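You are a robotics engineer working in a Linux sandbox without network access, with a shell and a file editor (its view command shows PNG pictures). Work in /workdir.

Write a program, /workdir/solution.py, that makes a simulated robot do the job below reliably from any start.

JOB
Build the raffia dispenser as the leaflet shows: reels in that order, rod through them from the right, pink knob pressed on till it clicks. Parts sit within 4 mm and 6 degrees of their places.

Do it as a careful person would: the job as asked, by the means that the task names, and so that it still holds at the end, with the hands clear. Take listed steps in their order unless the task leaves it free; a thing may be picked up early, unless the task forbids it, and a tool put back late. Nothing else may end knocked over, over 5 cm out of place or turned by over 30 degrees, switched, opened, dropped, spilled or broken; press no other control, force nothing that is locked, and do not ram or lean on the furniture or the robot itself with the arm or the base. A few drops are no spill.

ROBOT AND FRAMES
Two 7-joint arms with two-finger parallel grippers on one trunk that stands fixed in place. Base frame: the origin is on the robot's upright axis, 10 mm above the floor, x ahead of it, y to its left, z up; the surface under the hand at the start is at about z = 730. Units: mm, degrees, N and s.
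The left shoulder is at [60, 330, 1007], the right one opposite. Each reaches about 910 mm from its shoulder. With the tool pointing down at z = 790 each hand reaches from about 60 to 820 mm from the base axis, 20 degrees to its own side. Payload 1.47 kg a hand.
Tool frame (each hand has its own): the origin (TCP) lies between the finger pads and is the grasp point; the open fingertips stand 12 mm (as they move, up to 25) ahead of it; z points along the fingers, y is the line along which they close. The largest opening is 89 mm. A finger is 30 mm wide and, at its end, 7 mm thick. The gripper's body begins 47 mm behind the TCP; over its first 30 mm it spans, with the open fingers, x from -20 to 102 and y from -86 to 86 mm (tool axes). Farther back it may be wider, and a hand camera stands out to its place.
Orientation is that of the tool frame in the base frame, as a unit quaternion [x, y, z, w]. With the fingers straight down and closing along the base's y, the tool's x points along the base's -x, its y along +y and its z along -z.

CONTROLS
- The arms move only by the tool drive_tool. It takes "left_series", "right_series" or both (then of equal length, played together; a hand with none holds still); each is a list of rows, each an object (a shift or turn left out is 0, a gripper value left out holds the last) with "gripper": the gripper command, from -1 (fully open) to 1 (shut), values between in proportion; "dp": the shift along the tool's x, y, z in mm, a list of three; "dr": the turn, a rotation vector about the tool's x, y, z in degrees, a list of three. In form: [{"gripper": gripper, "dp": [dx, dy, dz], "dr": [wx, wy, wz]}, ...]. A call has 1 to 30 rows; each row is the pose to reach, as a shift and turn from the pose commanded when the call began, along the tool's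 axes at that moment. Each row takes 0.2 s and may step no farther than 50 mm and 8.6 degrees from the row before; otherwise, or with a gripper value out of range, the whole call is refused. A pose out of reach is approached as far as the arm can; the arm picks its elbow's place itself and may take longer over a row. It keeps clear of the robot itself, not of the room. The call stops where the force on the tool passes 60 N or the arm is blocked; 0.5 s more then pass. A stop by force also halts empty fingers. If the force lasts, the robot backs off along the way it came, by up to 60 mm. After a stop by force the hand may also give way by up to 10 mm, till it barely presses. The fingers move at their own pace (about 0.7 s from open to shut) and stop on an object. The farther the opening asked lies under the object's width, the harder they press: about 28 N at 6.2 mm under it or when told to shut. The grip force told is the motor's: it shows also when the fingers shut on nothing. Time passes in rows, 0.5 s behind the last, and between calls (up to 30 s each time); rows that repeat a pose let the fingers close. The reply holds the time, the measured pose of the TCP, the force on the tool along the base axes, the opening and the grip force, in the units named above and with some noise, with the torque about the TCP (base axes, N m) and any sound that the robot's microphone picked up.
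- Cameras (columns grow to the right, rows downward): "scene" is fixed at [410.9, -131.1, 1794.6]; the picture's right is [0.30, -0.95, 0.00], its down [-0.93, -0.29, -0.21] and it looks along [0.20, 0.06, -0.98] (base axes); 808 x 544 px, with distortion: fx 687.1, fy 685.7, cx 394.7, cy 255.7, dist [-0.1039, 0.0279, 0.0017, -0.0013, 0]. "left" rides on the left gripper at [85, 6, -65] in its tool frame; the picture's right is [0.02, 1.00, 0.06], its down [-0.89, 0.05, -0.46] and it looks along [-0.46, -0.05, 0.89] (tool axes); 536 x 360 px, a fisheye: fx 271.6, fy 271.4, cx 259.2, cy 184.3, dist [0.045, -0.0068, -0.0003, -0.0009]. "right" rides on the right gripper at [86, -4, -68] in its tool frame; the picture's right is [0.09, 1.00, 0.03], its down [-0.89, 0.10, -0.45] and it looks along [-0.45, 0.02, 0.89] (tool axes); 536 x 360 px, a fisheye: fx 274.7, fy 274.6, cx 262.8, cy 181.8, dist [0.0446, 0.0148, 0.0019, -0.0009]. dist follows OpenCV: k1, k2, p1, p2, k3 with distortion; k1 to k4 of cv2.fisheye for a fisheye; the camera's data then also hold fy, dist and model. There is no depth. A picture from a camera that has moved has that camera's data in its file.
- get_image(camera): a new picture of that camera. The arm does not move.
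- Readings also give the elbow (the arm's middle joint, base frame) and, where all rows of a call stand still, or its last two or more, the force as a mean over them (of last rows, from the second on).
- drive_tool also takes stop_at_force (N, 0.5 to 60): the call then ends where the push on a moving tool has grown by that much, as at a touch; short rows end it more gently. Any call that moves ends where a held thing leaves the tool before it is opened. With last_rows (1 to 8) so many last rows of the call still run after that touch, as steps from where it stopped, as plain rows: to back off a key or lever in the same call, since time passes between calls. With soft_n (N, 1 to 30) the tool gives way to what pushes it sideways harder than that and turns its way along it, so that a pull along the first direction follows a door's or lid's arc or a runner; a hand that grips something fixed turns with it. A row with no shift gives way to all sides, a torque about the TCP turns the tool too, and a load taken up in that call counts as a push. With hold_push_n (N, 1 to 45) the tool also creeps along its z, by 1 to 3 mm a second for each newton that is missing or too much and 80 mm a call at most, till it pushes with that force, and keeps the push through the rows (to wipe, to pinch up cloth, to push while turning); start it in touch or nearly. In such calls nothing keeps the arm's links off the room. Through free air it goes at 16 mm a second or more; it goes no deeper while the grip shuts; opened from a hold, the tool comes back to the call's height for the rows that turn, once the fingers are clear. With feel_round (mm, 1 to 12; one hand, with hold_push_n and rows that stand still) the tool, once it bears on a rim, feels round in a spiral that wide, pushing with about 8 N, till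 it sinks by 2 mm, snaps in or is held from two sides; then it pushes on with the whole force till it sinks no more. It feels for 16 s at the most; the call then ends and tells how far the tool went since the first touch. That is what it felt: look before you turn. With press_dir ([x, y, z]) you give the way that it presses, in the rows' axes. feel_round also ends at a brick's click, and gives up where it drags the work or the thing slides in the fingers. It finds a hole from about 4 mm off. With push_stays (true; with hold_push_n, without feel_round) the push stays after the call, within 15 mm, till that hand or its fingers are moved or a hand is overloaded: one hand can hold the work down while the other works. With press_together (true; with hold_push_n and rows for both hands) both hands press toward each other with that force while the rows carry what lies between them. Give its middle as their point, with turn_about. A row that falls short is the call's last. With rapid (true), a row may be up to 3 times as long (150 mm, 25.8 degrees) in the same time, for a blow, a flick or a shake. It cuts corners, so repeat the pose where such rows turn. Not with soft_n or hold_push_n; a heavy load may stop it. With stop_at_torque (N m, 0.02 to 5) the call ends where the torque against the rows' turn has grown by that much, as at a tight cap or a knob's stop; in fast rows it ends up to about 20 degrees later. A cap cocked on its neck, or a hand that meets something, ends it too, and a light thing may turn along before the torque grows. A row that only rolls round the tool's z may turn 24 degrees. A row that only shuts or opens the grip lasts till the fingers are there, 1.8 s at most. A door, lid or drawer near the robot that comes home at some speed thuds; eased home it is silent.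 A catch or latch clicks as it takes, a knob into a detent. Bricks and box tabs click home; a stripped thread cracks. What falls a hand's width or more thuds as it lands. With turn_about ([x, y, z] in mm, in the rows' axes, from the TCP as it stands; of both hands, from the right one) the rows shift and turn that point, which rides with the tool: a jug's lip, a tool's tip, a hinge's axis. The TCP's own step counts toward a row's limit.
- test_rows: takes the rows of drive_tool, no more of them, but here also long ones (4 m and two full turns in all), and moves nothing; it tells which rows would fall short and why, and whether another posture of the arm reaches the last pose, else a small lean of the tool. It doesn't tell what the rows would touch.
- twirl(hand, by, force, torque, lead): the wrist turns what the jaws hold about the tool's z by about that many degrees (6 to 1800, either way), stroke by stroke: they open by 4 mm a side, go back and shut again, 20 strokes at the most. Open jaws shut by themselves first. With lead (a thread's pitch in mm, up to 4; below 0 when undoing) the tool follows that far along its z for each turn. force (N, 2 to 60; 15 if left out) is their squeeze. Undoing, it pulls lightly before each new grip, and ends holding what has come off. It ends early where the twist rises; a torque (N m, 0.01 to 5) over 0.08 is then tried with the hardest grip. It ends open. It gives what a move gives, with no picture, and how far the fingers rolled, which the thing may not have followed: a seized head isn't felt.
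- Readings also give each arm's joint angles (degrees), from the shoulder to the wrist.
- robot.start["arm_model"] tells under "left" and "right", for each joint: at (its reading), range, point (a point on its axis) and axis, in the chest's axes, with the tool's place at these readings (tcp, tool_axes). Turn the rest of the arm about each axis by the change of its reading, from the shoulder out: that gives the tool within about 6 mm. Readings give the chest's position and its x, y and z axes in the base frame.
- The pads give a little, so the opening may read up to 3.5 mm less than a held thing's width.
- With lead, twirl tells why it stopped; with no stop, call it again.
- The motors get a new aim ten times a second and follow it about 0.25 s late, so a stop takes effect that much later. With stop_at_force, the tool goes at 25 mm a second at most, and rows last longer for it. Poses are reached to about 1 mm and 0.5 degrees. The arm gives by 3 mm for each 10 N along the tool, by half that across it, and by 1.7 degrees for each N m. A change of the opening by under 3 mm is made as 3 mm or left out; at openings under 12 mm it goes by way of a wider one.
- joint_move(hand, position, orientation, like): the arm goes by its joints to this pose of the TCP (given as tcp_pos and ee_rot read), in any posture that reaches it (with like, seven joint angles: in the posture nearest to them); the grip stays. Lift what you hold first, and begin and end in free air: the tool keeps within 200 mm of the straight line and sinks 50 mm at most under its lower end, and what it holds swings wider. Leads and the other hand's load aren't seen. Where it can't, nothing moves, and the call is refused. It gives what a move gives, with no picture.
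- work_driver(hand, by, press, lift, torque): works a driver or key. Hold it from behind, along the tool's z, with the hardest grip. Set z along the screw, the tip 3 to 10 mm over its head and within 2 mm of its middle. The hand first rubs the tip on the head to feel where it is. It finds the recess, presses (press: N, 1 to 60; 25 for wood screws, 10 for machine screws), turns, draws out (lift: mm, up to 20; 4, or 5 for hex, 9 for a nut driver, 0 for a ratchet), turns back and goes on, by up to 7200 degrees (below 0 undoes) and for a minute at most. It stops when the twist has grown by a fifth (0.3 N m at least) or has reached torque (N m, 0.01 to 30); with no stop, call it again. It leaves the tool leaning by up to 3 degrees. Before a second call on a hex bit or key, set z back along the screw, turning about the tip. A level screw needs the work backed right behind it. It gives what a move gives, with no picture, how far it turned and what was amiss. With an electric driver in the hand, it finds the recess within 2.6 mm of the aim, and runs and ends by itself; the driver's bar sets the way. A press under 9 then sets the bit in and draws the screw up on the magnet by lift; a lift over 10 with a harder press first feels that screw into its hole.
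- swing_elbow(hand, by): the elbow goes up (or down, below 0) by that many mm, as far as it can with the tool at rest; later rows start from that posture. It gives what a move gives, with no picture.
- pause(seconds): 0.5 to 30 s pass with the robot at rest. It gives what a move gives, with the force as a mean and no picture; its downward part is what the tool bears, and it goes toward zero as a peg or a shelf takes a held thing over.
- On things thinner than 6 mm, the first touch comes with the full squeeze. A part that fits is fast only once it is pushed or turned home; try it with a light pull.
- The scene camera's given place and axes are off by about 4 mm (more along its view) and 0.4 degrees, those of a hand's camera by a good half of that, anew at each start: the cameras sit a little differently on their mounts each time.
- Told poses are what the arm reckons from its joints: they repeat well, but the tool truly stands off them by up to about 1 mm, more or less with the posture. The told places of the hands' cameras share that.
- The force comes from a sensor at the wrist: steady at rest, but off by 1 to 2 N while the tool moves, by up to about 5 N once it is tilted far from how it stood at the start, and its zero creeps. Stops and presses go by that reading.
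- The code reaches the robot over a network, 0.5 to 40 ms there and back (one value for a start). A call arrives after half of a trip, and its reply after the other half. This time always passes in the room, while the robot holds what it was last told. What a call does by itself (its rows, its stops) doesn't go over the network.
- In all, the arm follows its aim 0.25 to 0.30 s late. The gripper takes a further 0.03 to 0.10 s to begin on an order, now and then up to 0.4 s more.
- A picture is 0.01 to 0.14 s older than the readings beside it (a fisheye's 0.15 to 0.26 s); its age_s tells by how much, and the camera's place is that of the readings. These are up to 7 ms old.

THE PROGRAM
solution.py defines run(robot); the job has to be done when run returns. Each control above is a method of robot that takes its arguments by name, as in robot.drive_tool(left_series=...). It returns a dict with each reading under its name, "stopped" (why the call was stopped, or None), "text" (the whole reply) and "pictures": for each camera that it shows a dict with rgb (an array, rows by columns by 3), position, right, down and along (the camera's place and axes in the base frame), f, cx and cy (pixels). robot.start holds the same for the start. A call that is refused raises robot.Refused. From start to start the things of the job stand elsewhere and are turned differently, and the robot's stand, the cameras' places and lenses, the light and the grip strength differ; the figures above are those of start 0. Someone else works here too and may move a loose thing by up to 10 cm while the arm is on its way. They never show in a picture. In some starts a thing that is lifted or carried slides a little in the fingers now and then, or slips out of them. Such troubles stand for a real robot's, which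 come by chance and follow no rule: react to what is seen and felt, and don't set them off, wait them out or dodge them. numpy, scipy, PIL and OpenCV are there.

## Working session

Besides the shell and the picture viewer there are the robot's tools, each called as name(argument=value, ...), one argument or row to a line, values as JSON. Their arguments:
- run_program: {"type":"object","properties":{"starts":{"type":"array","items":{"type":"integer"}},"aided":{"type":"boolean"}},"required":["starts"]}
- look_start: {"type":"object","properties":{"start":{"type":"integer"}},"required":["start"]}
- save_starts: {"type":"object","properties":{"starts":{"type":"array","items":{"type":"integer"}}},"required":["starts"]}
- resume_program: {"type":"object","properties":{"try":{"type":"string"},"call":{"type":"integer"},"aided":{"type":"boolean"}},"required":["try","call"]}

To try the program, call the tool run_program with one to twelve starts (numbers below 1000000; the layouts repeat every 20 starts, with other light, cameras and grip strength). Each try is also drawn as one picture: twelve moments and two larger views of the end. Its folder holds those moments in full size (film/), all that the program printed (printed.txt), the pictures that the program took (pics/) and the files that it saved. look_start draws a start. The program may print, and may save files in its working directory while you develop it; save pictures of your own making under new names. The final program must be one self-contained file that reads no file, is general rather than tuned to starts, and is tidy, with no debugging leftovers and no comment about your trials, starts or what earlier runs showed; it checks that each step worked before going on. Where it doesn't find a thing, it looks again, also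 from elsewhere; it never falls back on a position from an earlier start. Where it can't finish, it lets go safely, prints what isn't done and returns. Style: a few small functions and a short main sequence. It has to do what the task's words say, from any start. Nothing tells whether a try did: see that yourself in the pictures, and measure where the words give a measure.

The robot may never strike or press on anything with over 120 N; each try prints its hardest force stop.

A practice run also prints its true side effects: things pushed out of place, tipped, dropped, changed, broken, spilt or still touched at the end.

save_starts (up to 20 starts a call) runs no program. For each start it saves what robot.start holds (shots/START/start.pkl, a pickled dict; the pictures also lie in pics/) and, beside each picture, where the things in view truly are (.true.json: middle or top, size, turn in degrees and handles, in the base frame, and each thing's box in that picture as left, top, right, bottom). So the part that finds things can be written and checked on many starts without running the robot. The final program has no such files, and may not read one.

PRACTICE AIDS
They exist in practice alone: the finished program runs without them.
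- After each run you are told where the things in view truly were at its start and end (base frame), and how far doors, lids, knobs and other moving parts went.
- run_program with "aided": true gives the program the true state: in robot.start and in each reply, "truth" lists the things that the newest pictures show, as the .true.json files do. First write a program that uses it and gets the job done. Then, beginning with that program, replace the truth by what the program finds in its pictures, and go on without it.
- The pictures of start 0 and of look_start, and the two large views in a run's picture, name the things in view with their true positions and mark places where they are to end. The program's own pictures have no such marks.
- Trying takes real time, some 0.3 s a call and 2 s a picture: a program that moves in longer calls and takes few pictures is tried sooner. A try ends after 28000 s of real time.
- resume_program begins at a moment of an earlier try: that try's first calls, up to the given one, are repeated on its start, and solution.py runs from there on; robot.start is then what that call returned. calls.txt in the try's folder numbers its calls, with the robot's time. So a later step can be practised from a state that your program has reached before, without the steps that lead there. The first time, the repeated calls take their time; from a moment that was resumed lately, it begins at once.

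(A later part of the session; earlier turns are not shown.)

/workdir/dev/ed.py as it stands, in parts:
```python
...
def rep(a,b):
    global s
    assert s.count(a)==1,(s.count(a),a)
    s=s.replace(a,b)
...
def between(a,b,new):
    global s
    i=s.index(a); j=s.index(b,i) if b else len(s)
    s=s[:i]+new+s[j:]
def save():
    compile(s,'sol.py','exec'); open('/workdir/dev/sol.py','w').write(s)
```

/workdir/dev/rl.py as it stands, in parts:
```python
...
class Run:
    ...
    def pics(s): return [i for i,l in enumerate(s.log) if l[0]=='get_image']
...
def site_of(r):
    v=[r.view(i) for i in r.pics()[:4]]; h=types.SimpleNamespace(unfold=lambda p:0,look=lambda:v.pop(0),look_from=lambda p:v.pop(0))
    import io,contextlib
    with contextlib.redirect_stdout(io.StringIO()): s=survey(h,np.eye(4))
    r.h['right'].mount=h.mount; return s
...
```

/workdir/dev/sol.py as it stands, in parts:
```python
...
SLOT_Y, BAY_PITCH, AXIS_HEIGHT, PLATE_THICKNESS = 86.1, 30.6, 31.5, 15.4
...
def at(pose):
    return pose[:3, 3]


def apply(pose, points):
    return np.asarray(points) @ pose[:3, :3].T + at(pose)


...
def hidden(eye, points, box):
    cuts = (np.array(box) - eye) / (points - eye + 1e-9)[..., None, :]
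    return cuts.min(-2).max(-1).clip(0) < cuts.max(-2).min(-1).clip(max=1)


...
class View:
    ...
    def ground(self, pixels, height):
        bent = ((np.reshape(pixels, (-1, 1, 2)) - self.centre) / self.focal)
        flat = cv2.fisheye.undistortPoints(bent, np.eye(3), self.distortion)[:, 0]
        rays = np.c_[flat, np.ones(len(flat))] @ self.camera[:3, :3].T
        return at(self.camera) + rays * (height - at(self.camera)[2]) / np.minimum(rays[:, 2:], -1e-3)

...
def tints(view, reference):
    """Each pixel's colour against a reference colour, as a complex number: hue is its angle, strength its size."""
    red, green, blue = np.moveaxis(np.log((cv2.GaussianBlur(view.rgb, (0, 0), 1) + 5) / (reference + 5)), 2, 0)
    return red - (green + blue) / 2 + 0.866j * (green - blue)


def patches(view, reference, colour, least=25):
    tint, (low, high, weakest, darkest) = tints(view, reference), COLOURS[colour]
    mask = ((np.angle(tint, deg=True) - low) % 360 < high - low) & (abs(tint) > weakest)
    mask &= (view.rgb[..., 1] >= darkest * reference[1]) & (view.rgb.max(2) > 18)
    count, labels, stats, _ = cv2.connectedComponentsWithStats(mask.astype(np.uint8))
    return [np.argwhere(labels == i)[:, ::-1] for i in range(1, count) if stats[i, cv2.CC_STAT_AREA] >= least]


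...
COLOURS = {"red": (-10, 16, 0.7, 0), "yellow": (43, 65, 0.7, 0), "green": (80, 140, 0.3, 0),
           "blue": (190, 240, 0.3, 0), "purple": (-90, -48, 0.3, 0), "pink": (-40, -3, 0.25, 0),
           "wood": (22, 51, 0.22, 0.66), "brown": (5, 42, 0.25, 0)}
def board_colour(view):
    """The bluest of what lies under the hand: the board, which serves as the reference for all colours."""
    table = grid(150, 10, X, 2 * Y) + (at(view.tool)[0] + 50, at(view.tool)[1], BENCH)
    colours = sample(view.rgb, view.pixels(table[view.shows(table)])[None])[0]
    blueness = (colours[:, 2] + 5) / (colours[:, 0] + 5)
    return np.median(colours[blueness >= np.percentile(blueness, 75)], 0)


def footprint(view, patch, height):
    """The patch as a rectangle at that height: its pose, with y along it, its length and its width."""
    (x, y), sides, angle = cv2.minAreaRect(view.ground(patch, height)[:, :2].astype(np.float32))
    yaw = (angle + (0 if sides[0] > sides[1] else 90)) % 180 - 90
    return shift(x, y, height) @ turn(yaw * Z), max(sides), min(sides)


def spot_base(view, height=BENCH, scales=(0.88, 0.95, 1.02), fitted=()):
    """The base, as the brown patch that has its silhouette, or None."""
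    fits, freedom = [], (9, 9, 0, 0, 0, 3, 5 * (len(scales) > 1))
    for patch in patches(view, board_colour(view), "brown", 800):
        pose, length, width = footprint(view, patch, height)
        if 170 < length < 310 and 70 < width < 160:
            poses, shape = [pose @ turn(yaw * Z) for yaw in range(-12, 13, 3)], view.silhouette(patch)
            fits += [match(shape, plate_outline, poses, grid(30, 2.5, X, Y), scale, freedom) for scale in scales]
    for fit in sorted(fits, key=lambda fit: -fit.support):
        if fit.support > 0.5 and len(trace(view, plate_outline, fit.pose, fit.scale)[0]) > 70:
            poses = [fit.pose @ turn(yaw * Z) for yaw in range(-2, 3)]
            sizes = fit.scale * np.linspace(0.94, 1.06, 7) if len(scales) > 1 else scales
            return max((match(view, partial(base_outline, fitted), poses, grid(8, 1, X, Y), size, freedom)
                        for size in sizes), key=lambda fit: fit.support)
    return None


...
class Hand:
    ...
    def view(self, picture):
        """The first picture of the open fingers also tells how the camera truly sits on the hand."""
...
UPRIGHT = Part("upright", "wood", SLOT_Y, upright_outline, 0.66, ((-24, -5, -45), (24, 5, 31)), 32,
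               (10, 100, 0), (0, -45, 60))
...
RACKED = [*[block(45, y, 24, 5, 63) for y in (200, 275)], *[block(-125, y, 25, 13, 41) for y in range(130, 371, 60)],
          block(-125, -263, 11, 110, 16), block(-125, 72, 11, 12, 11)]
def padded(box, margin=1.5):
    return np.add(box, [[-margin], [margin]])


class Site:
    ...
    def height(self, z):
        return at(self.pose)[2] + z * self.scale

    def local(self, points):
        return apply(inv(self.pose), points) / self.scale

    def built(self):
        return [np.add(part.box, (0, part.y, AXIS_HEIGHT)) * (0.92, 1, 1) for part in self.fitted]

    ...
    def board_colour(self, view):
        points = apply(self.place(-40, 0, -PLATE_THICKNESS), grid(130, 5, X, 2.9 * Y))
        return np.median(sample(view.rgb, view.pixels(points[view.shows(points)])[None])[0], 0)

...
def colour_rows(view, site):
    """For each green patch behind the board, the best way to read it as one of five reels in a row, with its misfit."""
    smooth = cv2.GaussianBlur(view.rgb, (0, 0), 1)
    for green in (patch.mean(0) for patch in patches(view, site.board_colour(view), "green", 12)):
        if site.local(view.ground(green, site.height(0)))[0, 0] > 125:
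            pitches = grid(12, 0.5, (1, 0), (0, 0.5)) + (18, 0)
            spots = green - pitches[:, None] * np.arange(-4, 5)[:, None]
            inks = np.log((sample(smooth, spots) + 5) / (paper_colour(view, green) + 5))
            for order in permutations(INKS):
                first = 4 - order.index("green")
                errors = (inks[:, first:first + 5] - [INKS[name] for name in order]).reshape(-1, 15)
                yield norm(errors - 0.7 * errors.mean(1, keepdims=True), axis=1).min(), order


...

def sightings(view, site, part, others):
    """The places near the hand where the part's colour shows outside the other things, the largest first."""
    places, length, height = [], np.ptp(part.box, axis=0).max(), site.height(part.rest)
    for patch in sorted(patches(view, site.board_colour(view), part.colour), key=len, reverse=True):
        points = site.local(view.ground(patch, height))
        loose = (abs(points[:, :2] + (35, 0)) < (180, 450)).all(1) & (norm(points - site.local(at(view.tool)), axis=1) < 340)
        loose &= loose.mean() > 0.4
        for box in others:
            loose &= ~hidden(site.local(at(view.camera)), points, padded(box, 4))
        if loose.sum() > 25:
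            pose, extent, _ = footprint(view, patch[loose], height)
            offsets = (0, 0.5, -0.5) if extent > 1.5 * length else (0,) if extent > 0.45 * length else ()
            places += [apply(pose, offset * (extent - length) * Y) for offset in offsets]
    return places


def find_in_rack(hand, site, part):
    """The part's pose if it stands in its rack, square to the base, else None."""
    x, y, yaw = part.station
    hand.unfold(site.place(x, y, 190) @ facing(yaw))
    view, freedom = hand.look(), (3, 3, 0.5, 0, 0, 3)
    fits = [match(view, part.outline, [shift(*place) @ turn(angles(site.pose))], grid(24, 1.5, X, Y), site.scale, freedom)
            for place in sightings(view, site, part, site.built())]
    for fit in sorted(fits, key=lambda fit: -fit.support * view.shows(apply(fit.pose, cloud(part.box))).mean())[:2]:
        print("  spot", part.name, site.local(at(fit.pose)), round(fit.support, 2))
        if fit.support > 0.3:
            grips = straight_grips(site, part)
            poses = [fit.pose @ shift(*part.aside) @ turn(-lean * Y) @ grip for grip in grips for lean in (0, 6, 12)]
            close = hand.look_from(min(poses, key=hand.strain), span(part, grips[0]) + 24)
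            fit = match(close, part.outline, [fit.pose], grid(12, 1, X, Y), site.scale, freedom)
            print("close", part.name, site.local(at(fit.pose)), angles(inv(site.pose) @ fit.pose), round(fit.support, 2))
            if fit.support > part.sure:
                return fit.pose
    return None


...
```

```bash
cd /workdir; sed -n 760,1200p dev/sol.py; cat dev/use.sh dev/drop_wrapper.py dev/main_wrapper.py dev/wrap.py dev/ed.py dev/lg.sh; ls dev
```

```text
    rolls = [0] if part.name == "upright" else sorted(range(-174, 181, 6), key=abs)
    flips = (0, 180) if part.name in ("upright", "reel") else (0,)
    return np.array([turn(flip * Z) @ turn(roll * Y) for flip in flips for roll in rolls])


@cache
def gripper_points(opening):
    body = [((0, -25, -110), (102, 25, -47)), ((-50, -50, -260), (50, 50, -110))]
    return np.vstack([cloud(box, 4) for box in finger_boxes(opening, 6) + body])


def effort(hand, site, opening, tool):
    """The arm's strain in this pose, plus how deep the gripper would be in anything."""
    strain = hand.strain(tool)
    if strain > 30 or tool[2, 2] > -0.3:
        return np.inf
    depth = max(site.depths(apply(tool, gripper_points(opening))).min(2).max(), 0)
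    return strain + 1.5 * depth + 6 * sum(alike(tool, other) for other in hand.missed)


def plan_errand(hand, site, part, ends, grips, limit):
    """The easiest grip within the limit, with the part's pose at either end turned to suit it, or None."""
    poses = np.array(ends)[:, None] @ symmetries(part)
    tools = poses[:, :, None] @ grips
    costs = np.zeros(tools.shape[:3])
    for end, way, grip in np.ndindex(costs.shape):
        opening = round(span(part, grips[grip]) * site.scale)
        costs[end, way, grip] = effort(hand, site, opening, tools[end, way, grip]) + way / len(poses[0])
    while costs.min(1).sum(0).min() < limit:
        grip = costs.min(1).sum(0).argmin()
        ways, route = costs[:, :, grip].argmin(1), []
        for end, way in enumerate(ways):
            tool = tools[end, way, grip]
            route += [raised(tool, site.height(110)), tool, raised(tool, site.height(110))]
            if not hand.reaches(*route):
                costs[end, alike(tools[end], tool)] = np.inf
                break
        else:
            print("plan", grip, ways, costs[[0, 1], ways, grip], [(round(np.degrees(np.arccos(-t[2, 2].clip(-1)))), round(hand.twist(t))) for t in route[1::3]])
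            return grips[grip], *poses[[0, 1], ways]
    return None


def plan(hand, site, part, pose):
    for limit, (target, grips) in product((10, 30), errands(site, part)):
        found = plan_errand(hand, site, part, (pose, target), grips, limit)
        if found:
            return found
    raise Failure("the %s lies where the fingers cannot get at it" % part.name)


class Load:
    """A part in the fingers. grip is the tool's pose in the part's frame; target is relative to the base."""

    def __init__(self, hand, site, part):
        self.hand, self.site, self.part = hand, site, part
        self.grip, pose, target = plan(hand, site, part, find(hand, site, part))
        self.target, self.for_seat = inv(site.pose) @ target, np.allclose(at(target), at(site.seat(part)))
        self.width, self.entry = span(part, self.grip) * site.scale, None
        site.racked[:] = [box for box in site.racked if norm((box.mean(0) - site.local(at(pose)))[:2]) > 14]
        self.take(pose @ self.grip)
        view = hand.look()
        fit = refine([view], part.outline, view.tool @ inv(self.grip), site.scale, (1, 1, 1, 0.4, 0.4, 0.7), (6, 4, 3, 2, 2))
        self.seen = inv(view.tool) @ fit.pose
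        print("gripped", part.name, at(self.grip @ self.seen), angles(self.grip @ self.seen), round(fit.support, 2))

    def take(self, tool):
        hand, above = self.hand, shift(*45 * unit(Z - tool[2, 1] * tool[:3, 1])) @ tool
        hand.let_go_at = at(tool @ inv(self.grip))
        hand.move(raised(above, at(hand.aim)[2]), opening=self.width + 14)
        hand.move(above, 20)
        hand.drive(tool, 5, stop_at_force=7)
        if norm(at(hand.pose) - at(tool)) < 5:
            hand.grip(0)
        if abs(hand.opening - self.width) > 4:
            hand.missed.append(tool)
            raise Failure("the fingers missed the " + self.part.name)
        hand.load = self

    def goal(self, offset=(0, 0, 0)):
        return self.site.pose @ shift(*offset) @ self.target @ self.grip

    def still_to_go(self, way):
        """The distance to the goal if the part is in line with it, else infinity."""
        rest = (at(self.goal()) - at(self.hand.pose)) @ self.site.pose[:3, :3]
        return rest @ way if norm(np.cross(rest, way)) < 15 and rest @ way > -5 else np.inf

    def carry(self, goal):
        """Takes the part to the goal, no higher than the things on the way ask for."""
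        hand = self.hand
        points = apply(inv(self.grip), cloud(self.part.box, 7) * self.site.scale)
        points, height = np.vstack([points, gripper_points(round(self.width))]), max(at(goal)[2], at(hand.aim)[2])
        for pose in hand.path(hand.aim, goal, 15):
            depths = self.site.depths(apply(pose, points))
            height = max(height, at(pose)[2] + depths[depths[..., :2].min(2) > -6, 2].max() + 12)
        hand.rise(min(at(hand.aim)[2] + 18, height), 6)
        hand.rise(height, 20)
        hand.move(raised(goal, height), 25)
        if height > at(goal)[2] + 1:
            hand.move(goal, 20)

    def look(self):
        """A picture, from which any slide of the part in the fingers is taken into account."""
        view, part, scale = self.hand.look(), self.part, self.site.scale
        pose, snug, closing = view.tool @ self.seen, (0.3, 0.3, 0.3, 0.1, 0.1, 0.5), abs(self.grip[:3, 1])
        swung = [view.tool @ shift(z=15) @ turn(angle * Y) @ shift(z=-15) @ self.seen for angle in range(-15, 16, 3)]
        fits = [refine([view], part.outline, pose, scale, snug),
                match(view, part.outline, [pose], grid(6, 0.5, Z) - 4 * Z, scale, snug),
                match(view, part.outline, swung, grid(6, 0.5, Z, view.tool[:3, 0] / 2) - 4 * Z, scale,
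                      (*2 - 1.7 * closing, *0.5 + closing))]
        best = np.argmax([fit.support - 0.11 * rank for rank, fit in enumerate(fits)])
        print("held", part.name, best, np.array([f.support for f in fits]), at(inv(pose) @ fits[best].pose), angles(inv(pose) @ fits[best].pose))
        if best:
            self.seen, self.grip = inv(view.tool) @ fits[best].pose, inv(fits[best].pose) @ pose @ self.grip
        view.obstacles.append((view.tool @ self.seen, padded(part.box) * self.site.scale))
        return view

    def insert(self, way, clear, depth, force, nudges, slack=2.5):
        """Feeds the part home from clear mm away. Where it catches, it backs out and tries a little to the side."""
        self.entry, clear = self.goal(-clear * way), min(clear, self.still_to_go(way) + 3)
        for nudge in nudges:
            self.hand.move(self.goal(nudge - clear * way), 8)
            short = self.hand.feel(self.goal(nudge), force)
            print("insert", self.part.name, nudge, round(short, 1))
            if short > slack:
                self.look()
                short = (at(self.goal()) - at(self.hand.pose)) @ self.site.pose[:3, :3] @ way
            if short <= slack or self.hand.snapped:
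                return
            clear = max(depth, short) + 4
            self.hand.move(shift(*self.site.pose[:3, :3] @ way * (short - clear)) @ self.hand.aim, 5)
        raise Failure("the %s does not go home" % self.part.name)

    def release(self):
        self.hand.load, self.hand.let_go_at = None, at(self.hand.pose @ inv(self.grip))
        self.hand.grip(self.width + 14)

    def lay_down(self):
        if self.entry is not None:
            self.hand.move(self.entry, 5)
        if self.for_seat:
            self.target[:3, 3] = at(inv(self.site.pose) @ self.site.clear_spot(self.part))
        self.carry(self.goal(20 * Z))
        self.hand.feel(self.goal(), 3)
        self.release()
        self.hand.move(self.goal(40 * Z), 10)


def fetch(hand, site, part):
    """Picks the part up ready for its seat. One that has fallen over is first turned, by way of a clear spot."""
    for _ in range(4):
        load = Load(hand, site, part)
        if load.for_seat:
            return load
        load.lay_down()
    raise Failure("the %s cannot be brought the right way up" % part.name)


# ---- the steps

def seated(view, site, part):
    seat = site.seat(part)
    view.obstacles += [(site.seat(other), padded(other.box) * site.scale) for other in site.fitted if other is not ROD]
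    fit = match(view, part.outline, [seat], grid(6 if part is ROD else 1, 0.5, Y), site.scale, (1, 1, 1, 1, 0, 1))
    print("check", part.name, at(inv(seat) @ fit.pose), angles(inv(seat) @ fit.pose), round(fit.support, 2))
    return fit.support > part.sure and norm(at(inv(seat) @ fit.pose)) < (6 if part is ROD else 3)


def confirm(hand, site, part):
    """Tells whether the part is in its seat, if need be after a second look from elsewhere."""
    hand.rise(site.height(130))
    if part not in (ROD, KNOB) and seated(hand.look(), site, part):
        return True
    view = hand.look_from(site.place(10, -95 if part is ROD else part.y, 130) @ facing(0))
    return site.follow(view) and seated(view, site, part)


def both_ways(*nudges):
    return [np.zeros(3)] + [sign * nudge for nudge in nudges for sign in (1, -1)]


def stand_upright(hand, site, part):
    load = fetch(hand, site, part)
    load.carry(load.goal(50 * Z))
    site.follow(load.look())
    load.insert(-Z, 40, 13, 10, both_ways(1.2 * Y, 2 * X, 2.4 * Y, 4 * X, 3.8 * Y, 5.2 * Y), 7)
    load.release()


def lay_reel(hand, site, part):
    load = fetch(hand, site, part)
    load.carry(load.goal(76 * Z))
    site.follow(load.look())
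    load.insert(-Z, 64, 17, 7, both_ways(-1.5 * Y, -3 * Y), 6)
    load.release()


def thread_rod(hand, site, part):
    load, clear = fetch(hand, site, part), 204 * site.scale
    if load.still_to_go(Y) > clear:
        load.carry(load.goal(10 * Z - (clear + 12) * Y))
        load.look()
    load.insert(Y, clear, 0, 4, both_ways(3.5 * Z, 7 * Z, 3 * X, 10.5 * Z, 14 * Z))
    load.release()


def drive_both(hands, ways, count):
    paths = [[shift(*way * (row + 1) / count) @ hand.aim for row in range(count)] for hand, way in zip(hands, ways)]
    reply = hands[0].robot.drive_tool(**{hand.side + "_series": hand.rows(path) for hand, path in zip(hands, paths)})
    for hand, path in zip(hands, paths):
        hand.note(reply)
        hand.aim = hand.pose if reply["stopped"] else path[-1]


def press_together(hands, along, force):
    """Presses till the knob snaps on or the force is reached, steering so that the rod stays in place; eases off."""
    homes, reply = [at(hand.pose) - 0.5 * along for hand in hands], hands[0].robot.pause(seconds=0.5)
    for hand in hands:
        hand.note(reply)
        hand.aim = hand.pose
    for _ in range(60):
        if hands[1].snapped or max(norm(hand.force) for hand in hands) > force:
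            break
        misses = [0.6 * (home - at(hand.pose)) for hand, home in zip(hands, homes)]
        drive_both(hands, [miss + ((misses[0] - miss) @ along - hand.outward) * along
                           for hand, miss in zip(hands, misses)], 1)
        print("press", np.array([hand.force @ along for hand in hands]), *[at(hand.pose) - home for hand, home in zip(hands, homes)])
    drive_both(hands, [at(hand.pose) - at(hand.aim) + 0.6 * hand.outward * along for hand in hands], 12)
    print("eased", np.array([hand.force @ along for hand in hands]), *[at(hand.pose) - home for hand, home in zip(hands, homes)])
    for hand in hands:
        hand.aim = hand.pose


def touch_end(hand, site, y, force):
    """Brings the side of the shut fingers against the end of the axle, which is at y."""
    along = hand.outward * site.pose[:3, 1]
    end = shift(*15 * along) @ site.place(0, y, AXIS_HEIGHT)
    tool = min((end @ facing(-90, lean) @ shift(z=-15) for lean in range(0, 31, 5)), key=hand.strain)
    hand.move(shift(*(90 * Z + 14 * along)) @ tool, opening=0)
    hand.move(shift(*14 * along) @ tool, 15)
    print("touch", hand.feel(tool, force, 2))


def withdraw(hands, site):
    for hand in hands:
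        hand.move(shift(*10 * hand.outward * site.pose[:3, 1]) @ hand.aim, 10)
        hand.rise(site.height(130))


def start_knob(right, left, site):
    own = copy(site)
    load = fetch(left, own, KNOB)
    if load.still_to_go(-Y) > 20:
        load.carry(load.goal(60 * Y))
        load.carry(load.goal(60 * Z - 10 * Y))
        own.follow(load.look(), 1)
        load.carry(load.goal(30 * Y))
    touch_end(right, site, ROD.y - 111, 2)
    left.snapped = False
    load.insert(-Y, 24, 16, 3, both_ways(2.5 * Z, 2.5 * X, 5 * Z), 5)
    press_together((right, left), site.pose[:3, 1], 10)
    load.release()
    withdraw((right, left), site)
    return own


def press_knob(right, left, site, part):
    """The right hand backs the rod while the left one starts the knob and then pushes it till it clicks."""
    right.move(site.place(0, -300, 140) @ facing(-90))
    own = start_knob(right, left, site)
    for force in 48, 54:
        if not left.snapped:
            touch_end(right, site, ROD.y - 111, 2)
            touch_end(left, own, part.y + 14, 3)
            press_together((right, left), site.pose[:3, 1], force)
            withdraw((right, left), site)
    left.move(site.place(-100, 400, 220) @ facing(200))


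def recover(hand, site):
    """Lets go safely and takes the hand out of the way."""
    hand.note(hand.robot.pause(seconds=0.5))
    hand.aim = hand.pose
    with suppress(Failure):
        if hand.load:
            hand.load.lay_down()
    hand.load = None
    if hand.holding:
        hand.grip(hand.opening + 14)
    with suppress(Failure):
        hand.rise(site.height(170), 15)
    hand.unfold(site.place(-120, 175 + 225 * hand.outward, 240) @ facing(30 + 30 * hand.outward))


def fit_part(step, hands, site, part):
    """Does the step, over again if need be, till the part is seen in its seat."""
    trouble = "it is not in its seat"
    for _ in range(6):
        try:
            step(*hands, site, part)
        except (Failure, hands[0].robot.Refused) as failure:
            print("RETRY", part.name, failure)
            trouble = failure
            for hand in reversed(hands):
                recover(hand, site)
        if confirm(hands[0], site, part):
            site.fitted.append(part)
            hands[0].let_go_at = None
            return
    raise Failure("the %s %s could not be fitted: %s" % (part.colour, part.name, trouble))


def steps(right, left, order):
    yield from ((stand_upright, [right], UPRIGHT._replace(y=y)) for y in (-SLOT_Y, SLOT_Y))
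    yield from ((lay_reel, [right], REEL._replace(colour=colour, y=(2 - bay) * BAY_PITCH)) for bay, colour in enumerate(order))
    yield thread_rod, [right], ROD
    yield press_knob, [right, left], KNOB


def run(robot):
    right, left = Hand(robot, "right"), Hand(robot, "left")
    rough = find_base(right)
    left.unfold(shift(320, at(rough)[1] + 600, 1060) @ facing(45))
    site = survey(right, rough)
    for step, hands, part in steps(right, left, read_leaflet(right, site)):
        robot.keep(str(len(site.fitted)), right, left, site)
        fit_part(step, hands, site, part)
    if not left.snapped:
        raise Failure("no click of the knob was heard")
#!/bin/bash
# use.sh "upright reel" 9
sed "s/KINDS_/'$1'.split()/; s/STOP_/$2/" /workdir/dev/drop_wrapper.py > /workdir/solution.py
import sys,os,pickle,traceback; sys.path.insert(0,'/workdir/dev')
import sol
from sol import *
from wrap import Log,restore
KINDS=KINDS_; STOP=STOP_
class Dropper:
    """practice only: lets each part fall once at a random moment"""
    def __init__(s,r):
        s._r=r; s.start=r.start; s.Refused=r.Refused; s.rng=np.random.default_rng(int(np.sum(r.start['pictures']['right']['rgb']))); s.due=None; s.hand=None
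    def __getattr__(s,n): return getattr(s._r,n)
    def drive_tool(s,**k):
        h=s.hand; key=h and h.side+'_series'
        if s.due is not None and h.load and list(k)[0]==key and len([x for x in k if 'series' in x])==1:
            rows=k[key]
            if s.due<len(rows):
                n=int(s.due); s.due=None; rows=[dict(rows[min(i,len(rows)-1)]) for i in range(n+4)]
                rows[n]['gripper']=1-2*(h.opening+12)/89; rows[-1]['gripper']=1
                r=dict(s._r.drive_tool(**{key:rows+[rows[-1]]*3})); r['text']+='\nleft the tool; commanded pose'; return r
            s.due-=len(rows)
        return s._r.drive_tool(**k)
def run(robot):
    D=Dropper(robot); robot=Log(D); out=sys.stdout; sys.stdout=open('out.txt','w'); fit=sol.fit_part; astray=sol.find_astray; ex=sol.examine
    def fit_part(step,hands,site,part):
        if len(site.fitted)>=STOP: raise Failure('(stop)')
        D.hand=hands[-1]; D.due=D.rng.uniform(2,{'rod':45,'knob':50}.get(part.name,23)) if part.name in KINDS else None
        fit(step,hands,site,part)
    def find_astray(*a):
        try: return astray(*a)
        except Failure as e:
            if 'nowhere' in str(e): raise SystemError(e)
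            raise
    def examine(views,site,part,rough):
        f=ex(views,site,part,rough); T=[t for t in robot.last['truth'] if part.name in t['name'] and (part.name!='reel' or part.colour in t['name'])]
        c=at(f.pose@shift(z=-6.3*(part.name=='upright')))
        if T: t=min(T,key=lambda t:norm(t['centre']-c)); print('truth',site.local(t['centre']).round(),'tilt',t['tilt'],'err',(c-t['centre']).round(1))
        return f
    sol.fit_part=fit_part; sol.find_astray=find_astray; sol.examine=examine
    try: sol.run(robot)
    except (Failure,SystemError) as e: print('FAIL',e,file=out)
    except Exception: print(traceback.format_exc()[-400:],file=out)
    finally: robot.save(); sys.stdout.close(); sys.stdout=out
    print(*[l for l in open('out.txt') if l.startswith('RETRY') and 'slipped' not in l],end='')
import sys,pickle,traceback; sys.path.insert(0,'/workdir/dev')
import sol
from sol import *
from wrap import Log,restore
def run(robot):
    robot=Log(robot); out=sys.stdout; sys.stdout=open('out.txt','w')
    try: sol.run(robot)
    except Failure as e: print('FAIL',e,file=out)
    except Exception: print(traceback.format_exc()[-400:],file=out)
    finally: robot.save(); sys.stdout.close(); sys.stdout=out
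    print(*[l for l in open('out.txt') if l.startswith('RETRY')],end='')
import numpy as np, pickle, time
np.set_printoptions(precision=2,suppress=True,linewidth=200)
KNOWN=('clock','left_','right_','chest','left joints','right joints','taken')
class Log:
    def __init__(s,robot):
        s._r=robot; s.start=robot.start; s.Refused=robot.Refused; s.n=0; s.log=[('start',{},robot.start)]; s.last=robot.start
    def __getattr__(s,name):
        f=getattr(s._r,name)
        def g(**k):
            try: r=f(**k)
            except s.Refused as e:
                print('  REFUSED',name,e); s.log.append((name,k,str(e))); raise
            s.n+=1; s.log.append((name,k,r)); s.last=r
            if name=='test_rows':
                if 'every row' not in r['text']: print('  test',r['text'][:150])
                return r
            if name=='get_image': print(f'  #{s.n} pic {k["camera"]}'); return r
            if name=='pause' and 'heard' not in r['text'] and 'sound' not in r['text']: return r
            hs=[h for h in('left','right') if h+'_series' in k or k.get('hand')==h or name=='pause']
            ex=' | '.join(l for l in r['text'].split('\n') if not l.startswith(KNOWN))
            print(f'  #{s.n} {name[:5]} t{r.get("clock")}',*[f"{h[0]} {r[h+'_tcp_pos']} F{r[h+'_force']} o{r[h+'_opening']} g{r[h+'_gripper_force']} j{[round(v) for v in r[h+'_joint angles']]}".replace(', ',',') for h in hs if h+'_force' in r],ex)
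            return r
        return g
    def save(s): pickle.dump(s.log,open('log.pkl','wb'))
    def keep(s,name,R,L,site):
        print('KEEP',name,s.n); pickle.dump((R.mount,R.told_mount,R.shoulder,L.mount,L.told_mount,L.shoulder,site),open(name+'.pkl','wb'))
def restore(robot,path):
    import sol
    d=pickle.load(open(path,'rb')); hs=[]
    for side,(m,t,sh) in ('right',d[:3]),('left',d[3:6]):
        h=sol.Hand.__new__(sol.Hand); h.robot=robot; h.side=side; h.snapped=False; h.calibrated=True; h.load=h.let_go_at=None; h.missed=[]; h.outward=1 if side=='left' else -1
        h.note(robot.pause(seconds=.5)); h.aim=h.pose; h.mount,h.told_mount,h.shoulder=m,t,sh; hs.append(h)
    site=d[6]; site.fitted=[{'rod':sol.ROD}.get(p.name,p) for p in site.fitted]
    return hs[0],hs[1],site
s=open('/workdir/dev/sol.py').read()
def rep(a,b):
    global s
    assert s.count(a)==1,(s.count(a),a)
    s=s.replace(a,b)
def repall(a,b):
    global s
    assert a in s,a
    s=s.replace(a,b)
def between(a,b,new):
    global s
    i=s.index(a); j=s.index(b,i) if b else len(s)
    s=s[:i]+new+s[j:]
def save():
    compile(s,'sol.py','exec'); open('/workdir/dev/sol.py','w').write(s)
#!/bin/bash
# lg.sh RUN START [n]: non-call lines with the number of the last call
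awk '/^  #/{n=$1; next} /^(calib|site|leaflet|  spot|press|eased|follow)/{next} {gsub(/ +/," "); gsub(/right hand would fall short: row [0-9]+|left hand would fall short: row [0-9]+| at its end \(1 is at the shoulder\)/,""); print n,substr($0,1,120)}' /workdir/runs/$(printf %03d $1)_start$2/out.txt | head -${3:-200}
Pb.pkl
Pb3.pkl
__pycache__
a.png
b.png
cam.py
col.py
d14.pkl
drop_wrapper.py
e.py
e2.py
ed.py
efit.py
fb.py
fb2.py
ff.py
ff2.py
fp.py
lg.sh
lib0.py
m0.png
m1.png
main_wrapper.py
mk14.py
mont.py
moved.py
o1
o2
ortho.py
pp.py
reel.png
rl.py
scatter.py
slides.py
sol.py
sol_v1.py
sol_v2.py
sol_v3.py
sol_v4.py
sol_v5.py
t1.py
t10.py
t11.py
t12.py
t13.py
t2.py
t3.py
t4.py
t5.py
t6.py
t7.py
t8.py
t9.py
upright.png
use.sh
wrap.py
```

```bash
cd /workdir; cat dev/pp.py dev/t10.py dev/t11.py dev/t13.py dev/rl.py; ls runs | tr '\n' ' '; ls runs/016_start71; nproc; free -g
```

```text
from rl import *
a=sys.argv[1].split('.'); r=Run(int(a[0]),*a[1:]); k=float(sys.argv[2]); ims=[]
for i in map(int,sys.argv[3:]):
    i=min(r.pics(),key=lambda j:abs(j-i))
    im=list(r.log[i][2]['pictures'].values())[0]['rgb']
    im=cv2.resize((255*(np.array(im)/255.)**.75).astype(np.uint8),None,fx=k,fy=k,interpolation=cv2.INTER_CUBIC); cv2.putText(im,str(i),(3,14),0,.5,(255,255,0)); ims.append(im)
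sheet(ims,W=1620)
# nominal station views of run 12 through the new sightings; planner offline
from rl import *
import time
for r in runs(12):
    L=open(r.dir+'/out.txt').read().split('KEEP')[1:]
    if len(L)<9: continue
    site=site_of(r); parts=[p for _,_,p in steps(0,0,list(INKS))]; o=[]
    for l,part in zip(L,parts):
        n=int(l.split()[1]); i=[j for j in r.pics() if j>n][0]; v=r.view(i)
        S=sightings(v,site,part,site.built())
        fits=sorted([match(v, part.outline, [shift(*p) @ turn(angles(site.pose))], grid(24, 1.5, X, Y), site.scale, (3,3,.5,0,0,3)) for p in S],key=lambda f:-f.support)
        T=[t for t in r.log[i][2]['truth'] if part.name in t['name'] and (part.name!='reel' or part.colour in t['name'])]
        o.append(part.name[:3]+' '+' '.join('%.2f/%d'%(f.support,min(norm((t['centre']-at(f.pose))[:2]) for t in T)) for f in fits[:3]))
        site.racked[:]=[b for b in site.racked if norm((b.mean(0)-site.local(at(fits[0].pose)))[:2])>8]
        site.fitted.append(part)
    print(r.dir[-2:],len(site.racked),' | '.join(o))
from rl import *
import time
r=Run(12,25); R,L=r.h['right'],r.h['left']; R.reaches=L.reaches=lambda *a:True
for x,y,a,z in (671,-173,-4,755),(457,-300,-6,770),(436,-123,-3,762):
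    site=Site(shift(x,y,z)@turn(a*Z),.96); print(x,y)
    homes=[(45,275),(45,200),(-125,370),(-125,130),(-125,250),(-125,190),(-125,310),(-125,-263),(-125,72)]
    for (_,_,part),h in zip(steps(0,0,list(INKS)),homes):
        t=time.time(); print(part.name,end=' '); pose=site.place(*h,part.rest); plan(L if part is KNOB else R,site,part,pose); site.fitted.append(part)
        site.racked[:]=[b for b in site.racked if norm((b.mean(0)-site.local(at(pose)))[:2])>8]
from rl import *
from collections import defaultdict
R=defaultdict(list)
def sup(v,site,part):
    b=io.StringIO()
    with contextlib.redirect_stdout(b): site.follow(v) if part in(ROD,KNOB) else 0; ok=seated(v,site,part)
    return float(b.getvalue().split()[-1])*(1 if ok else -1)
for r in runs(12):
    L=open(r.dir+'/out.txt').read().split('KEEP')[1:]
    if len(L)<9 or r.dir[-2:]=='22': continue
    site=site_of(r); parts=[p for _,_,p in steps(0,0,list(INKS))]; N=[int(l.split()[1]) for l in L]+[999]; prev=r.pics()[2]
    for k,part in enumerate(parts):
        i=[j for j in r.pics() if j<=N[k+1]][-1]
        R[part.name,1].append(sup(r.view(i),site,part)); R[part.name,0].append(sup(r.view(r.pics()[3] if k in(1,8) else r.pics()[2] if k==7 else prev),copy(site),part)); prev=i; site.fitted.append(part)
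for k,v in R.items(): print(k,np.sort(v)[:6],np.max(v))
from sol import *; import io,contextlib,pickle,types,glob,sys; from ortho import sheet
np.set_printoptions(precision=2,suppress=True,linewidth=200)
class Run:
    def __init__(s,n,k='*'):
        s.dir=glob.glob('/workdir/runs/%03d_start%s'%(n,k))[0]; s.log=[l for l in pickle.load(open(s.dir+'/log.pkl','rb')) if not isinstance(l[2],str)]; st=s.log[0][2]; s.h={}
        for side in('left','right'):
            with contextlib.redirect_stdout(io.StringIO()): s.h[side]=Hand(types.SimpleNamespace(start=st),side)
    def view(s,i,side=None):
        side=side or s.log[i][1].get('camera','right'); h=s.h[side]
        for l in s.log[:i+1]:
            if side+'_tcp_pos' in l[2]: h.note(l[2])
        return h.view(s.log[i][2]['pictures'][side])
    def pics(s): return [i for i,l in enumerate(s.log) if l[0]=='get_image']
def show(v,outline,pose,scale,k=3,pad=25,g=.7,txt=''):
    pts,ac=trace(v,outline,pose,scale); uv=v.pixels(apply(pose,pts)); h,w=v.rgb.shape[:2]
    if len(pts)<2: return v.rgb.astype(np.uint8)
    x0,y0=np.clip(uv.min(0)-pad,0,[w-20,h-20]).astype(int); x1,y1=np.clip(uv.max(0)+pad,20,[w,h]).astype(int)
    im=cv2.resize((255*(v.rgb[y0:y1,x0:x1]/255.)**g).astype(np.uint8),None,fx=k,fy=k,interpolation=cv2.INTER_CUBIC)
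    d=nearest_edges(v,uv,ac,2)
    for u,e in zip(uv,d): cv2.circle(im,tuple(np.round(((u-[x0,y0]+.5)*k-.5)*16).astype(int)),16,(0,255,0) if abs(e)<.7 else (255,0,0),-1,cv2.LINE_AA,4)
    cv2.putText(im,txt,(3,14),0,.5,(255,255,0))
    return im
def site_of(r):
    v=[r.view(i) for i in r.pics()[:4]]; h=types.SimpleNamespace(unfold=lambda p:0,look=lambda:v.pop(0),look_from=lambda p:v.pop(0))
    import io,contextlib
    with contextlib.redirect_stdout(io.StringIO()): s=survey(h,np.eye(4))
    r.h['right'].mount=h.mount; return s
def runs(n):
    for d in sorted(glob.glob('/workdir/runs/%03d_*'%n)): yield Run(n,d.split('start')[-1])
002_start2 003_start2 004_start2 005_start2 006_start2 007_start2 008_start2 009_start2 010_start0 010_start1 010_start10 010_start14 010_start3 010_start4 011_start1 011_start11 011_start12 011_start14 011_start3 011_start4 011_start5 011_start7 012_start22 012_start25 012_start26 012_start27 012_start28 012_start29 012_start33 012_start35 012_start36 012_start37 012_start38 012_start39 013_start10 014_start41 014_start43 014_start45 014_start47 014_start50 014_start56 015_start0 015_start15 015_start22 015_start39 016_start61 016_start62 016_start63 016_start65 016_start70 016_start71 0.pkl
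1.pkl
2.pkl
calls.txt
film
film.png
log.pkl
out.txt
pics
printed.txt
solution.py
2
               total        used        free      shared  buff/cache   available
Mem:               3           0           3           0           0           3
Swap:              0           0           0
```

```bash
cd /workdir; dev/lg.sh 16 71 70
```

```text
#16 KEEP 0 16
#23 close upright [ 44.43 275.2 31.78] [0. 0. 0.01] 0.89
#23 plan 12 [0 0] [0.06 0. ] [(0, 111), (0, 150)]
#31 gripped upright [0.96 0.4 0.78] [-0.52 -0.02 0.4 ] 0.79
#34 RETRY upright the part slipped out of the fingers
#39 check upright [0.45 1.91 0.36] [ 0.14 0. -0.45] 0.19
#42 check upright [-0.18 1.54 0.01] [ 0.19 0. -0. ] 0.3
#59 truth [ 45. 200. 27.] tilt 0 err [-277.4 -75. -22.3]
#59 examined upright [-208.73 100.15 32. ] [-231.57 98.85 3.92] [-0.92 -0.01 0.4 -0. 1. 0.02] 0.39 3
#59  test  (row 4: joint 3, 7; short by 5.0 mm and 49.0 degrees; another posture of the arm 
#68 truth [ 45. 200. 27.] tilt 0 err [-278.3 4.9 -18. ]
#68 examined upright [-208.35 180.32 32. ] [-241.3 167.75 7.82] [ 0.99 0. -0.14 -0.01 -1. -0.05] 0.52 2
#68  test  (row 3: joint 3, 7; short by 8.0 mm and 54.0 degrees; another posture of the arm 
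#77 truth [ 45. 200. 27.] tilt 0 err [-299.5 -185.9 -4.9]
#77 examined upright [-209.11 19.98 32. ] [-238.62 -24.12 27.32] [-0.86 -0.03 0.51 0.51 -0.02 0.86] 0.46 2
#94 truth [ 45. 200. 27.] tilt 0 err [-163.6 -5.2 -15. ]
#94 examined upright [-122.54 153.45 32. ] [-121.95 176.74 17.8 ] [-0.04 1. -0.01 0.07 0.02 1. ] 0.46 3
#107 truth [ 45. 200. 27.] tilt 0 err [-0.1 -0.3 -1.7]
#107 examined upright [ 27.97 202.95 32. ] [ 44.92 199.85 31.5 ] [ 0.01 1. -0. -0. 0. 1. ] 0.91 3
#107 plan 12 [0 0] [0.13 0. ] [(0, 117), (0, 150)]
#116 gripped upright [0.51 0.57 0.14] [0.11 0.01 0.06] 0.9
#121 held upright 0 [0.93 0.98 0.98] [-0.05 -0.01 -0.05] [0. 0. 0.07]
#123 insert upright [0. 0. 0.] -0.0
#127 check upright [0.34 0.29 0.23] [-0.15 0. 0.03] 1.0
#127 KEEP 1 127
#134 close upright [ 39.5 239.82 31.6 ] [ 0. 0. -1.79] 0.73
#134 plan 12 [0 0] [0. 0.] [(0, 112), (0, 127)]
#142 gripped upright [ 0.4 0.61 -0.23] [-0.26 -0. 0.19] 0.78
#147 held upright 0 [0.78 0.78 0.86] [-0.06 -0.22 -0.06] [0.02 0. 0.15]
#149 RETRY upright the part slipped out of the fingers
#155 check upright [0.23 1.81 0.58] [0.24 0. 0.32] 0.24
#158 check upright [-1.95 -0.04 -0.78] [-0.69 0. 0.58] 0.57
#175 truth [-9. 86. 33.] tilt 18 err [-227.4 -67.8 -21.9]
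#175 examined upright [-209.9 34.9 32. ] [-234.73 -1.93 10.44] [-0.87 -0.02 0.49 -0.01 1. 0.02] 0.4 3
#175  test  (row 4: joint 3, 7; short by 7.0 mm and 49.0 degrees; another posture of the arm 
#184 truth [-9. 86. 33.] tilt 18 err [-212.4 62.2 -28.9]
#184 examined upright [-209.58 139.75 32. ] [-230.3 126.88 8.75] [-0.87 0.01 0.5 0.5 0.03 0.87] 0.43 2
#197 truth [ 0. -85. 27.] tilt 0 err [-224.7 68.8 -2.5]
#197 examined upright [-210.21 -69.95 32. ] [-238.02 -45.82 23.19] [-0.89 -0.06 0.46 -0.01 -0.99 -0.15] 0.4 3
#197  test  (row 3: joint 3, 7; short by 31.0 mm and 98.0 degrees; another posture of the arm
#197  test  (row 4: joint 7; short by 18.0 mm and 50.0 degrees; another posture of the arm re
#215 truth [ 0. -85. 27.] tilt 0 err [-0. -1.2 -1.8]
#215 examined upright [ -0.8 -75.1 32. ] [ 0.51 -86.52 31.46] [-0. 1. -0.01 -0. 0.01 1. ] 0.89 3
#215  test , 4, 5, 6 (row 3: joint 1, 7; short by 2.0 mm and 70.0 degrees; another posture of
#215  test , 7 (row 6: joint 7; short by 5.0 mm and 26.0 degrees; another posture of the arm 
#215  test , 4 (row 3: joint 2, 7; short by 2.0 mm and 11.0 degrees; another posture of the a
#215  test , 4, 5, 6 (row 3: joint 1, 7; short by 3.0 mm and 62.0 degrees; another posture of
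#215 plan 12 [1 1] [0.81 0.5 ] [(1, -30), (0, -53)]
#228 gripped upright [-0.22 0.26 -0.03] [-0.32 0.03 -0.03] 0.93
#233 held upright 0 [0.9 0.79 0.98] [-0. 0.03 -0.02] [-0.01 0. 0.01]
#236 insert upright [0. 0. 0.] 21.2
#238 held upright 0 [0.79 0.79 0.94] [-0.04 0.04 -0.03] [-0.01 0. -0.01]
#242 insert upright [0. 1.2 0. ] 21.2
#244 held upright 0 [0.83 0.83 0.94] [-0.01 0.03 -0.02] [-0.01 0. -0.03]
#247 insert upright [-0. -1.2 -0. ] 0.1
#251 check upright [ 0.07 -1.07 0.12] [ 0.08 -0. -0.03] 1.0
#251 KEEP 2 251
```

```bash
cd /workdir/dev; cp sol.py sol_v6.py; cat > e.py <<'EOF'
from ed import *
between('def patches(view','INKS = ','''def colour_mask(view, reference, colour):
    tint, (low, high, weakest, darkest) = tints(view, reference), COLOURS[colour]
    mask = ((np.angle(tint, deg=True) - low) % 360 < high - low) & (abs(tint) > weakest)
    return mask & (view.rgb[..., 1] >= darkest * reference[1]) & (view.rgb.max(2) > 18)


def patches(mask, least):
    count, labels, stats, _ = cv2.connectedComponentsWithStats(mask.astype(np.uint8))
    return [np.argwhere(labels == i)[:, ::-1] for i in range(1, count) if stats[i, cv2.CC_STAT_AREA] >= least]


''')
rep('patches(view, board_colour(view), "brown", 800)','patches(colour_mask(view, board_colour(view), "brown"), 800)')
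rep('patches(view, site.board_colour(view), "green", 12)','patches(colour_mask(view, site.board_colour(view), "green"), 12)')
between('def sightings(','def find_in_rack','''def sightings(view, site, part, others, height):
    """The places on the bench near the hand where the part's colour shows outside the other things."""
    mask, length = colour_mask(view, site.board_colour(view), part.colour), np.ptp(part.box, axis=0).max()
    if mask.any():
        eye = site.local(at(view.camera))
        points = site.local(view.ground(np.argwhere(mask)[:, ::-1], site.height(-PLATE_THICKNESS)))
        near = (abs(points[:, :2] + (32, 0)) < (168, 480)).all(1) & (norm(points - eye, axis=1) < 460)
        mask[mask] = np.all([near] + [~hidden(eye, points, padded(box, 5)) for box in others], 0)
    for patch in patches(mask, 25):
        pose, extent, width = footprint(view, patch, site.height(height))
        if extent > 0.45 * length and width > 5:
            for offset in (0, 0.5, -0.5) if extent > 1.5 * length else (0,):
                yield apply(pose, offset * (extent - length) * Y)


''')
rep('sightings(view, site, part, site.built())]','sightings(view, site, part, site.built(), part.rest)]')
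save()
EOF
python e.py
cat > t14.py <<'EOF'
# astray station views through sightings
from rl import *
for n,k in (15,39),(16,61),(16,62),(16,63),(16,65),(16,70),(16,71):
    r=Run(n,k); site=site_of(r); seen=set()
    for i in r.pics()[5:]:
        if r.log[i][1]['camera']!='right': continue
        v=r.view(i); loc=site.local(at(v.tool))
        if abs(loc[2]*site.scale-190)>22 : continue
        T=[(site.local(t['centre']),t['tilt']) for t in r.log[i][2]['truth'] if 'upright' in t['name']]
        site.fitted=[UPRIGHT._replace(y=np.sign(c[1])*SLOT_Y) for c,t in T if abs(c[0])<3 and abs(abs(c[1])-86)<3 and t<3]
        site.racked=[b for b in RACKED if b[1,2]!=63 or any(norm((b.mean(0)-c)[:2])<4 for c,t in T)]
        free=[c for c,t in T if not(t<3 and min(norm(c[:2]-p) for p in((0,86),(0,-86),(45,200),(45,275)))<4)]
        key=(tuple(loc.round(-1)),tuple(np.round(free,-1).ravel()))
        if key in seen: continue
        seen.add(key)
        S=[site.local(p) for p in sightings(v,site,UPRIGHT,site.built()+site.racked,8)]
        if len(seen)<9: print(k,i,loc[:2].round(),'free',*[c.round() for c in free],'S',*['%s%s'%(p[:2].round(),'' if free and min(norm((c-p)[:2]) for c in free)<28 else '!') for p in S])
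EOF
python t14.py | sed 's/\. */ /g; s/  */ /g'
```

```text
39 19 [10 98 ] free S [-53 67 ]! [-34 73 ]! [-23 90 ]! [-45 56 ]! [ 34 -13 ]! [35 35 ]! [ 34 -61 ]!
39 45 [ -8 134 ] free [ 33 161 22 ] S [ 43 273 ]! [ 41 213 ]! [ 39 154 ] [ -3 120 ]! [ 1 20 ]! [-1 72 ]! [ 4 -32 ]! [-50 74 ]!
39 80 [-54 148 ] free [ 33 161 22 ] S [ 41 274 ]! [ 41 214 ]! [ 42 151 ] [ -5 121 ]! [-53 76 ]! [ 35 -44 ]!
39 97 [-42 -70 ] free [ 33 161 22 ] S [-41 -3 ]! [ 28 -29 ]! [43 17 ]! [ 13 -76 ]!
39 131 [ -31 -270 ] free [ 33 161 22 ] S
39 169 [28 88 ] free [ 33 161 22 ] S [ 29 -70 ]! [ 53 -59 ]! [ 1 81 ]! [ 25 168 ] [ 50 273 ]!
39 204 [-15 103 ] free [ 33 161 22 ] S [ 2 77 ]! [ 29 172 ] [ 45 273 ]!
39 230 [-39 267 ] free [ 33 161 22 ] S [35 50 ]! [35 71 ]! [36 29 ]! [20 27 ]! [ 32 151 ] [ 45 213 ]! [ 45 274 ]! [ 3 121 ]! [-9 97 ]! [-42 84 ]!
61 20 [ 10 100 ] free S [-53 67 ]! [-2 12 ]! [-4 78 ]! [ -0 -54 ]!
61 75 [-21 272 ] free S [ 96 461 ]! [ 40 205 ]! [ -6 129 ]! [ -3 106 ]! [34 87 ]!
62 20 [ 10 100 ] free S [-53 67 ]! [-1 18 ]! [-3 78 ]! [ 1 -41 ]!
62 47 [ 0 -31 ] free [-6 13 26 ] S [ -3 103 ]! [-46 65 ]! [-5 9 ] [ 46 -56 ]! [ -1 -101 ]!
62 79 [ -35 -149 ] free [ -40 -173 -10 ] S [ 45 -64 ]! [ -2 -108 ]! [ -40 -166 ]
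62 111 [ -36 -148 ] free [ -31 -268 -10 ] S [ 43 -65 ]! [ -3 -107 ]! [ -31 -254 ]
62 156 [ -28 -271 ] free [ -31 -268 -10 ] S [ -29 -263 ]
62 281 [ -27 -252 ] free [ -40 -280 22 ] S [ 0 -117 ]! [ -44 -291 ]
62 319 [ -26 -269 ] free [ -40 -280 22 ] S [ -45 -289 ]
62 323 [ -35 -311 ] free [ -40 -280 22 ] S [ -42 -266 ] [ -1 -133 ]!
63 19 [-1 50 ] free S
63 23 [ 10 100 ] free S [-52 67 ]! [-44 82 ]! [ -8 100 ]! [35 33 ]! [35 60 ]! [35 6 ]! [ 42 -55 ]!
63 50 [12 87 ] free [ 82 114 9 ] S [ 43 199 ]! [ -1 116 ]! [ 82 113 ] [-45 72 ]! [39 56 ]! [ 45 -50 ]!
65 20 [ 10 100 ] free S [-53 68 ]! [-16 100 ]! [ 26 -82 ]! [33 87 ]!
65 47 [ 7 88 ] free [ 30 146 22 ] S [ 53 260 ]! [ 44 187 ]! [ 35 142 ] [ -0 118 ]! [-46 82 ]! [ 46 -50 ]!
65 84 [ 9 100 ] free [ 30 128 -0 ] S [-53 68 ]! [ 28 126 ] [ 41 198 ]! [ 40 270 ]! [ 41 -53 ]!
65 94 [-53 148 ] free [ 30 128 -0 ] S [ 41 274 ]! [ 40 201 ]! [ 28 130 ] [-53 77 ]!
70 20 [ 10 100 ] free S [-54 67 ]! [-22 101 ]! [ -10 -100 ]! [39 -3 ]! [38 39 ]! [ 41 -44 ]!
70 47 [-1 22 ] free [57 70 0 ] S [-21 99 ]! [-49 69 ]! [53 72 ] [ 45 -66 ]! [ -2 -97 ]!
70 80 [ -36 -148 ] free [ -41 -173 -11 ] S [-41 -43 ]! [ 14 -85 ]! [ -40 -166 ]
71 20 [ 10 100 ] free S [-53 67 ]! [-2 41 ]! [-2 77 ]! [-2 6 ]! [ 43 -56 ]!
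71 47 [ 14 182 ] free [ 42 241 23 ] S [ 42 275 ]! [ 49 240 ] [ 44 216 ] [ -2 124 ]! [-27 97 ]! [34 73 ]! [ 44 -35 ]!
71 82 [-54 147 ] free [ 42 241 23 ] S [ 42 274 ]! [ 54 245 ] [ 41 214 ] [ -6 121 ]! [-42 92 ]! [-54 76 ]! [34 82 ]! [33 21 ]! [ 38 -32 ]!
71 131 [ 10 100 ] free [ 42 241 23 ] S [-53 68 ]! [ 1 85 ]! [ 41 197 ]! [ 50 259 ] [37 27 ]! [ 43 -54 ]!
71 163 [-11 115 ] free [-9 86 33 ] S [ 56 262 ]! [ 43 200 ]! [ -3 119 ]! [-50 74 ]! [-6 70 ] [ 43 -36 ]!
71 203 [-39 -68 ] free [-9 86 33 ] S [39 5 ]! [24 17 ]! [ 46 -57 ]!
```

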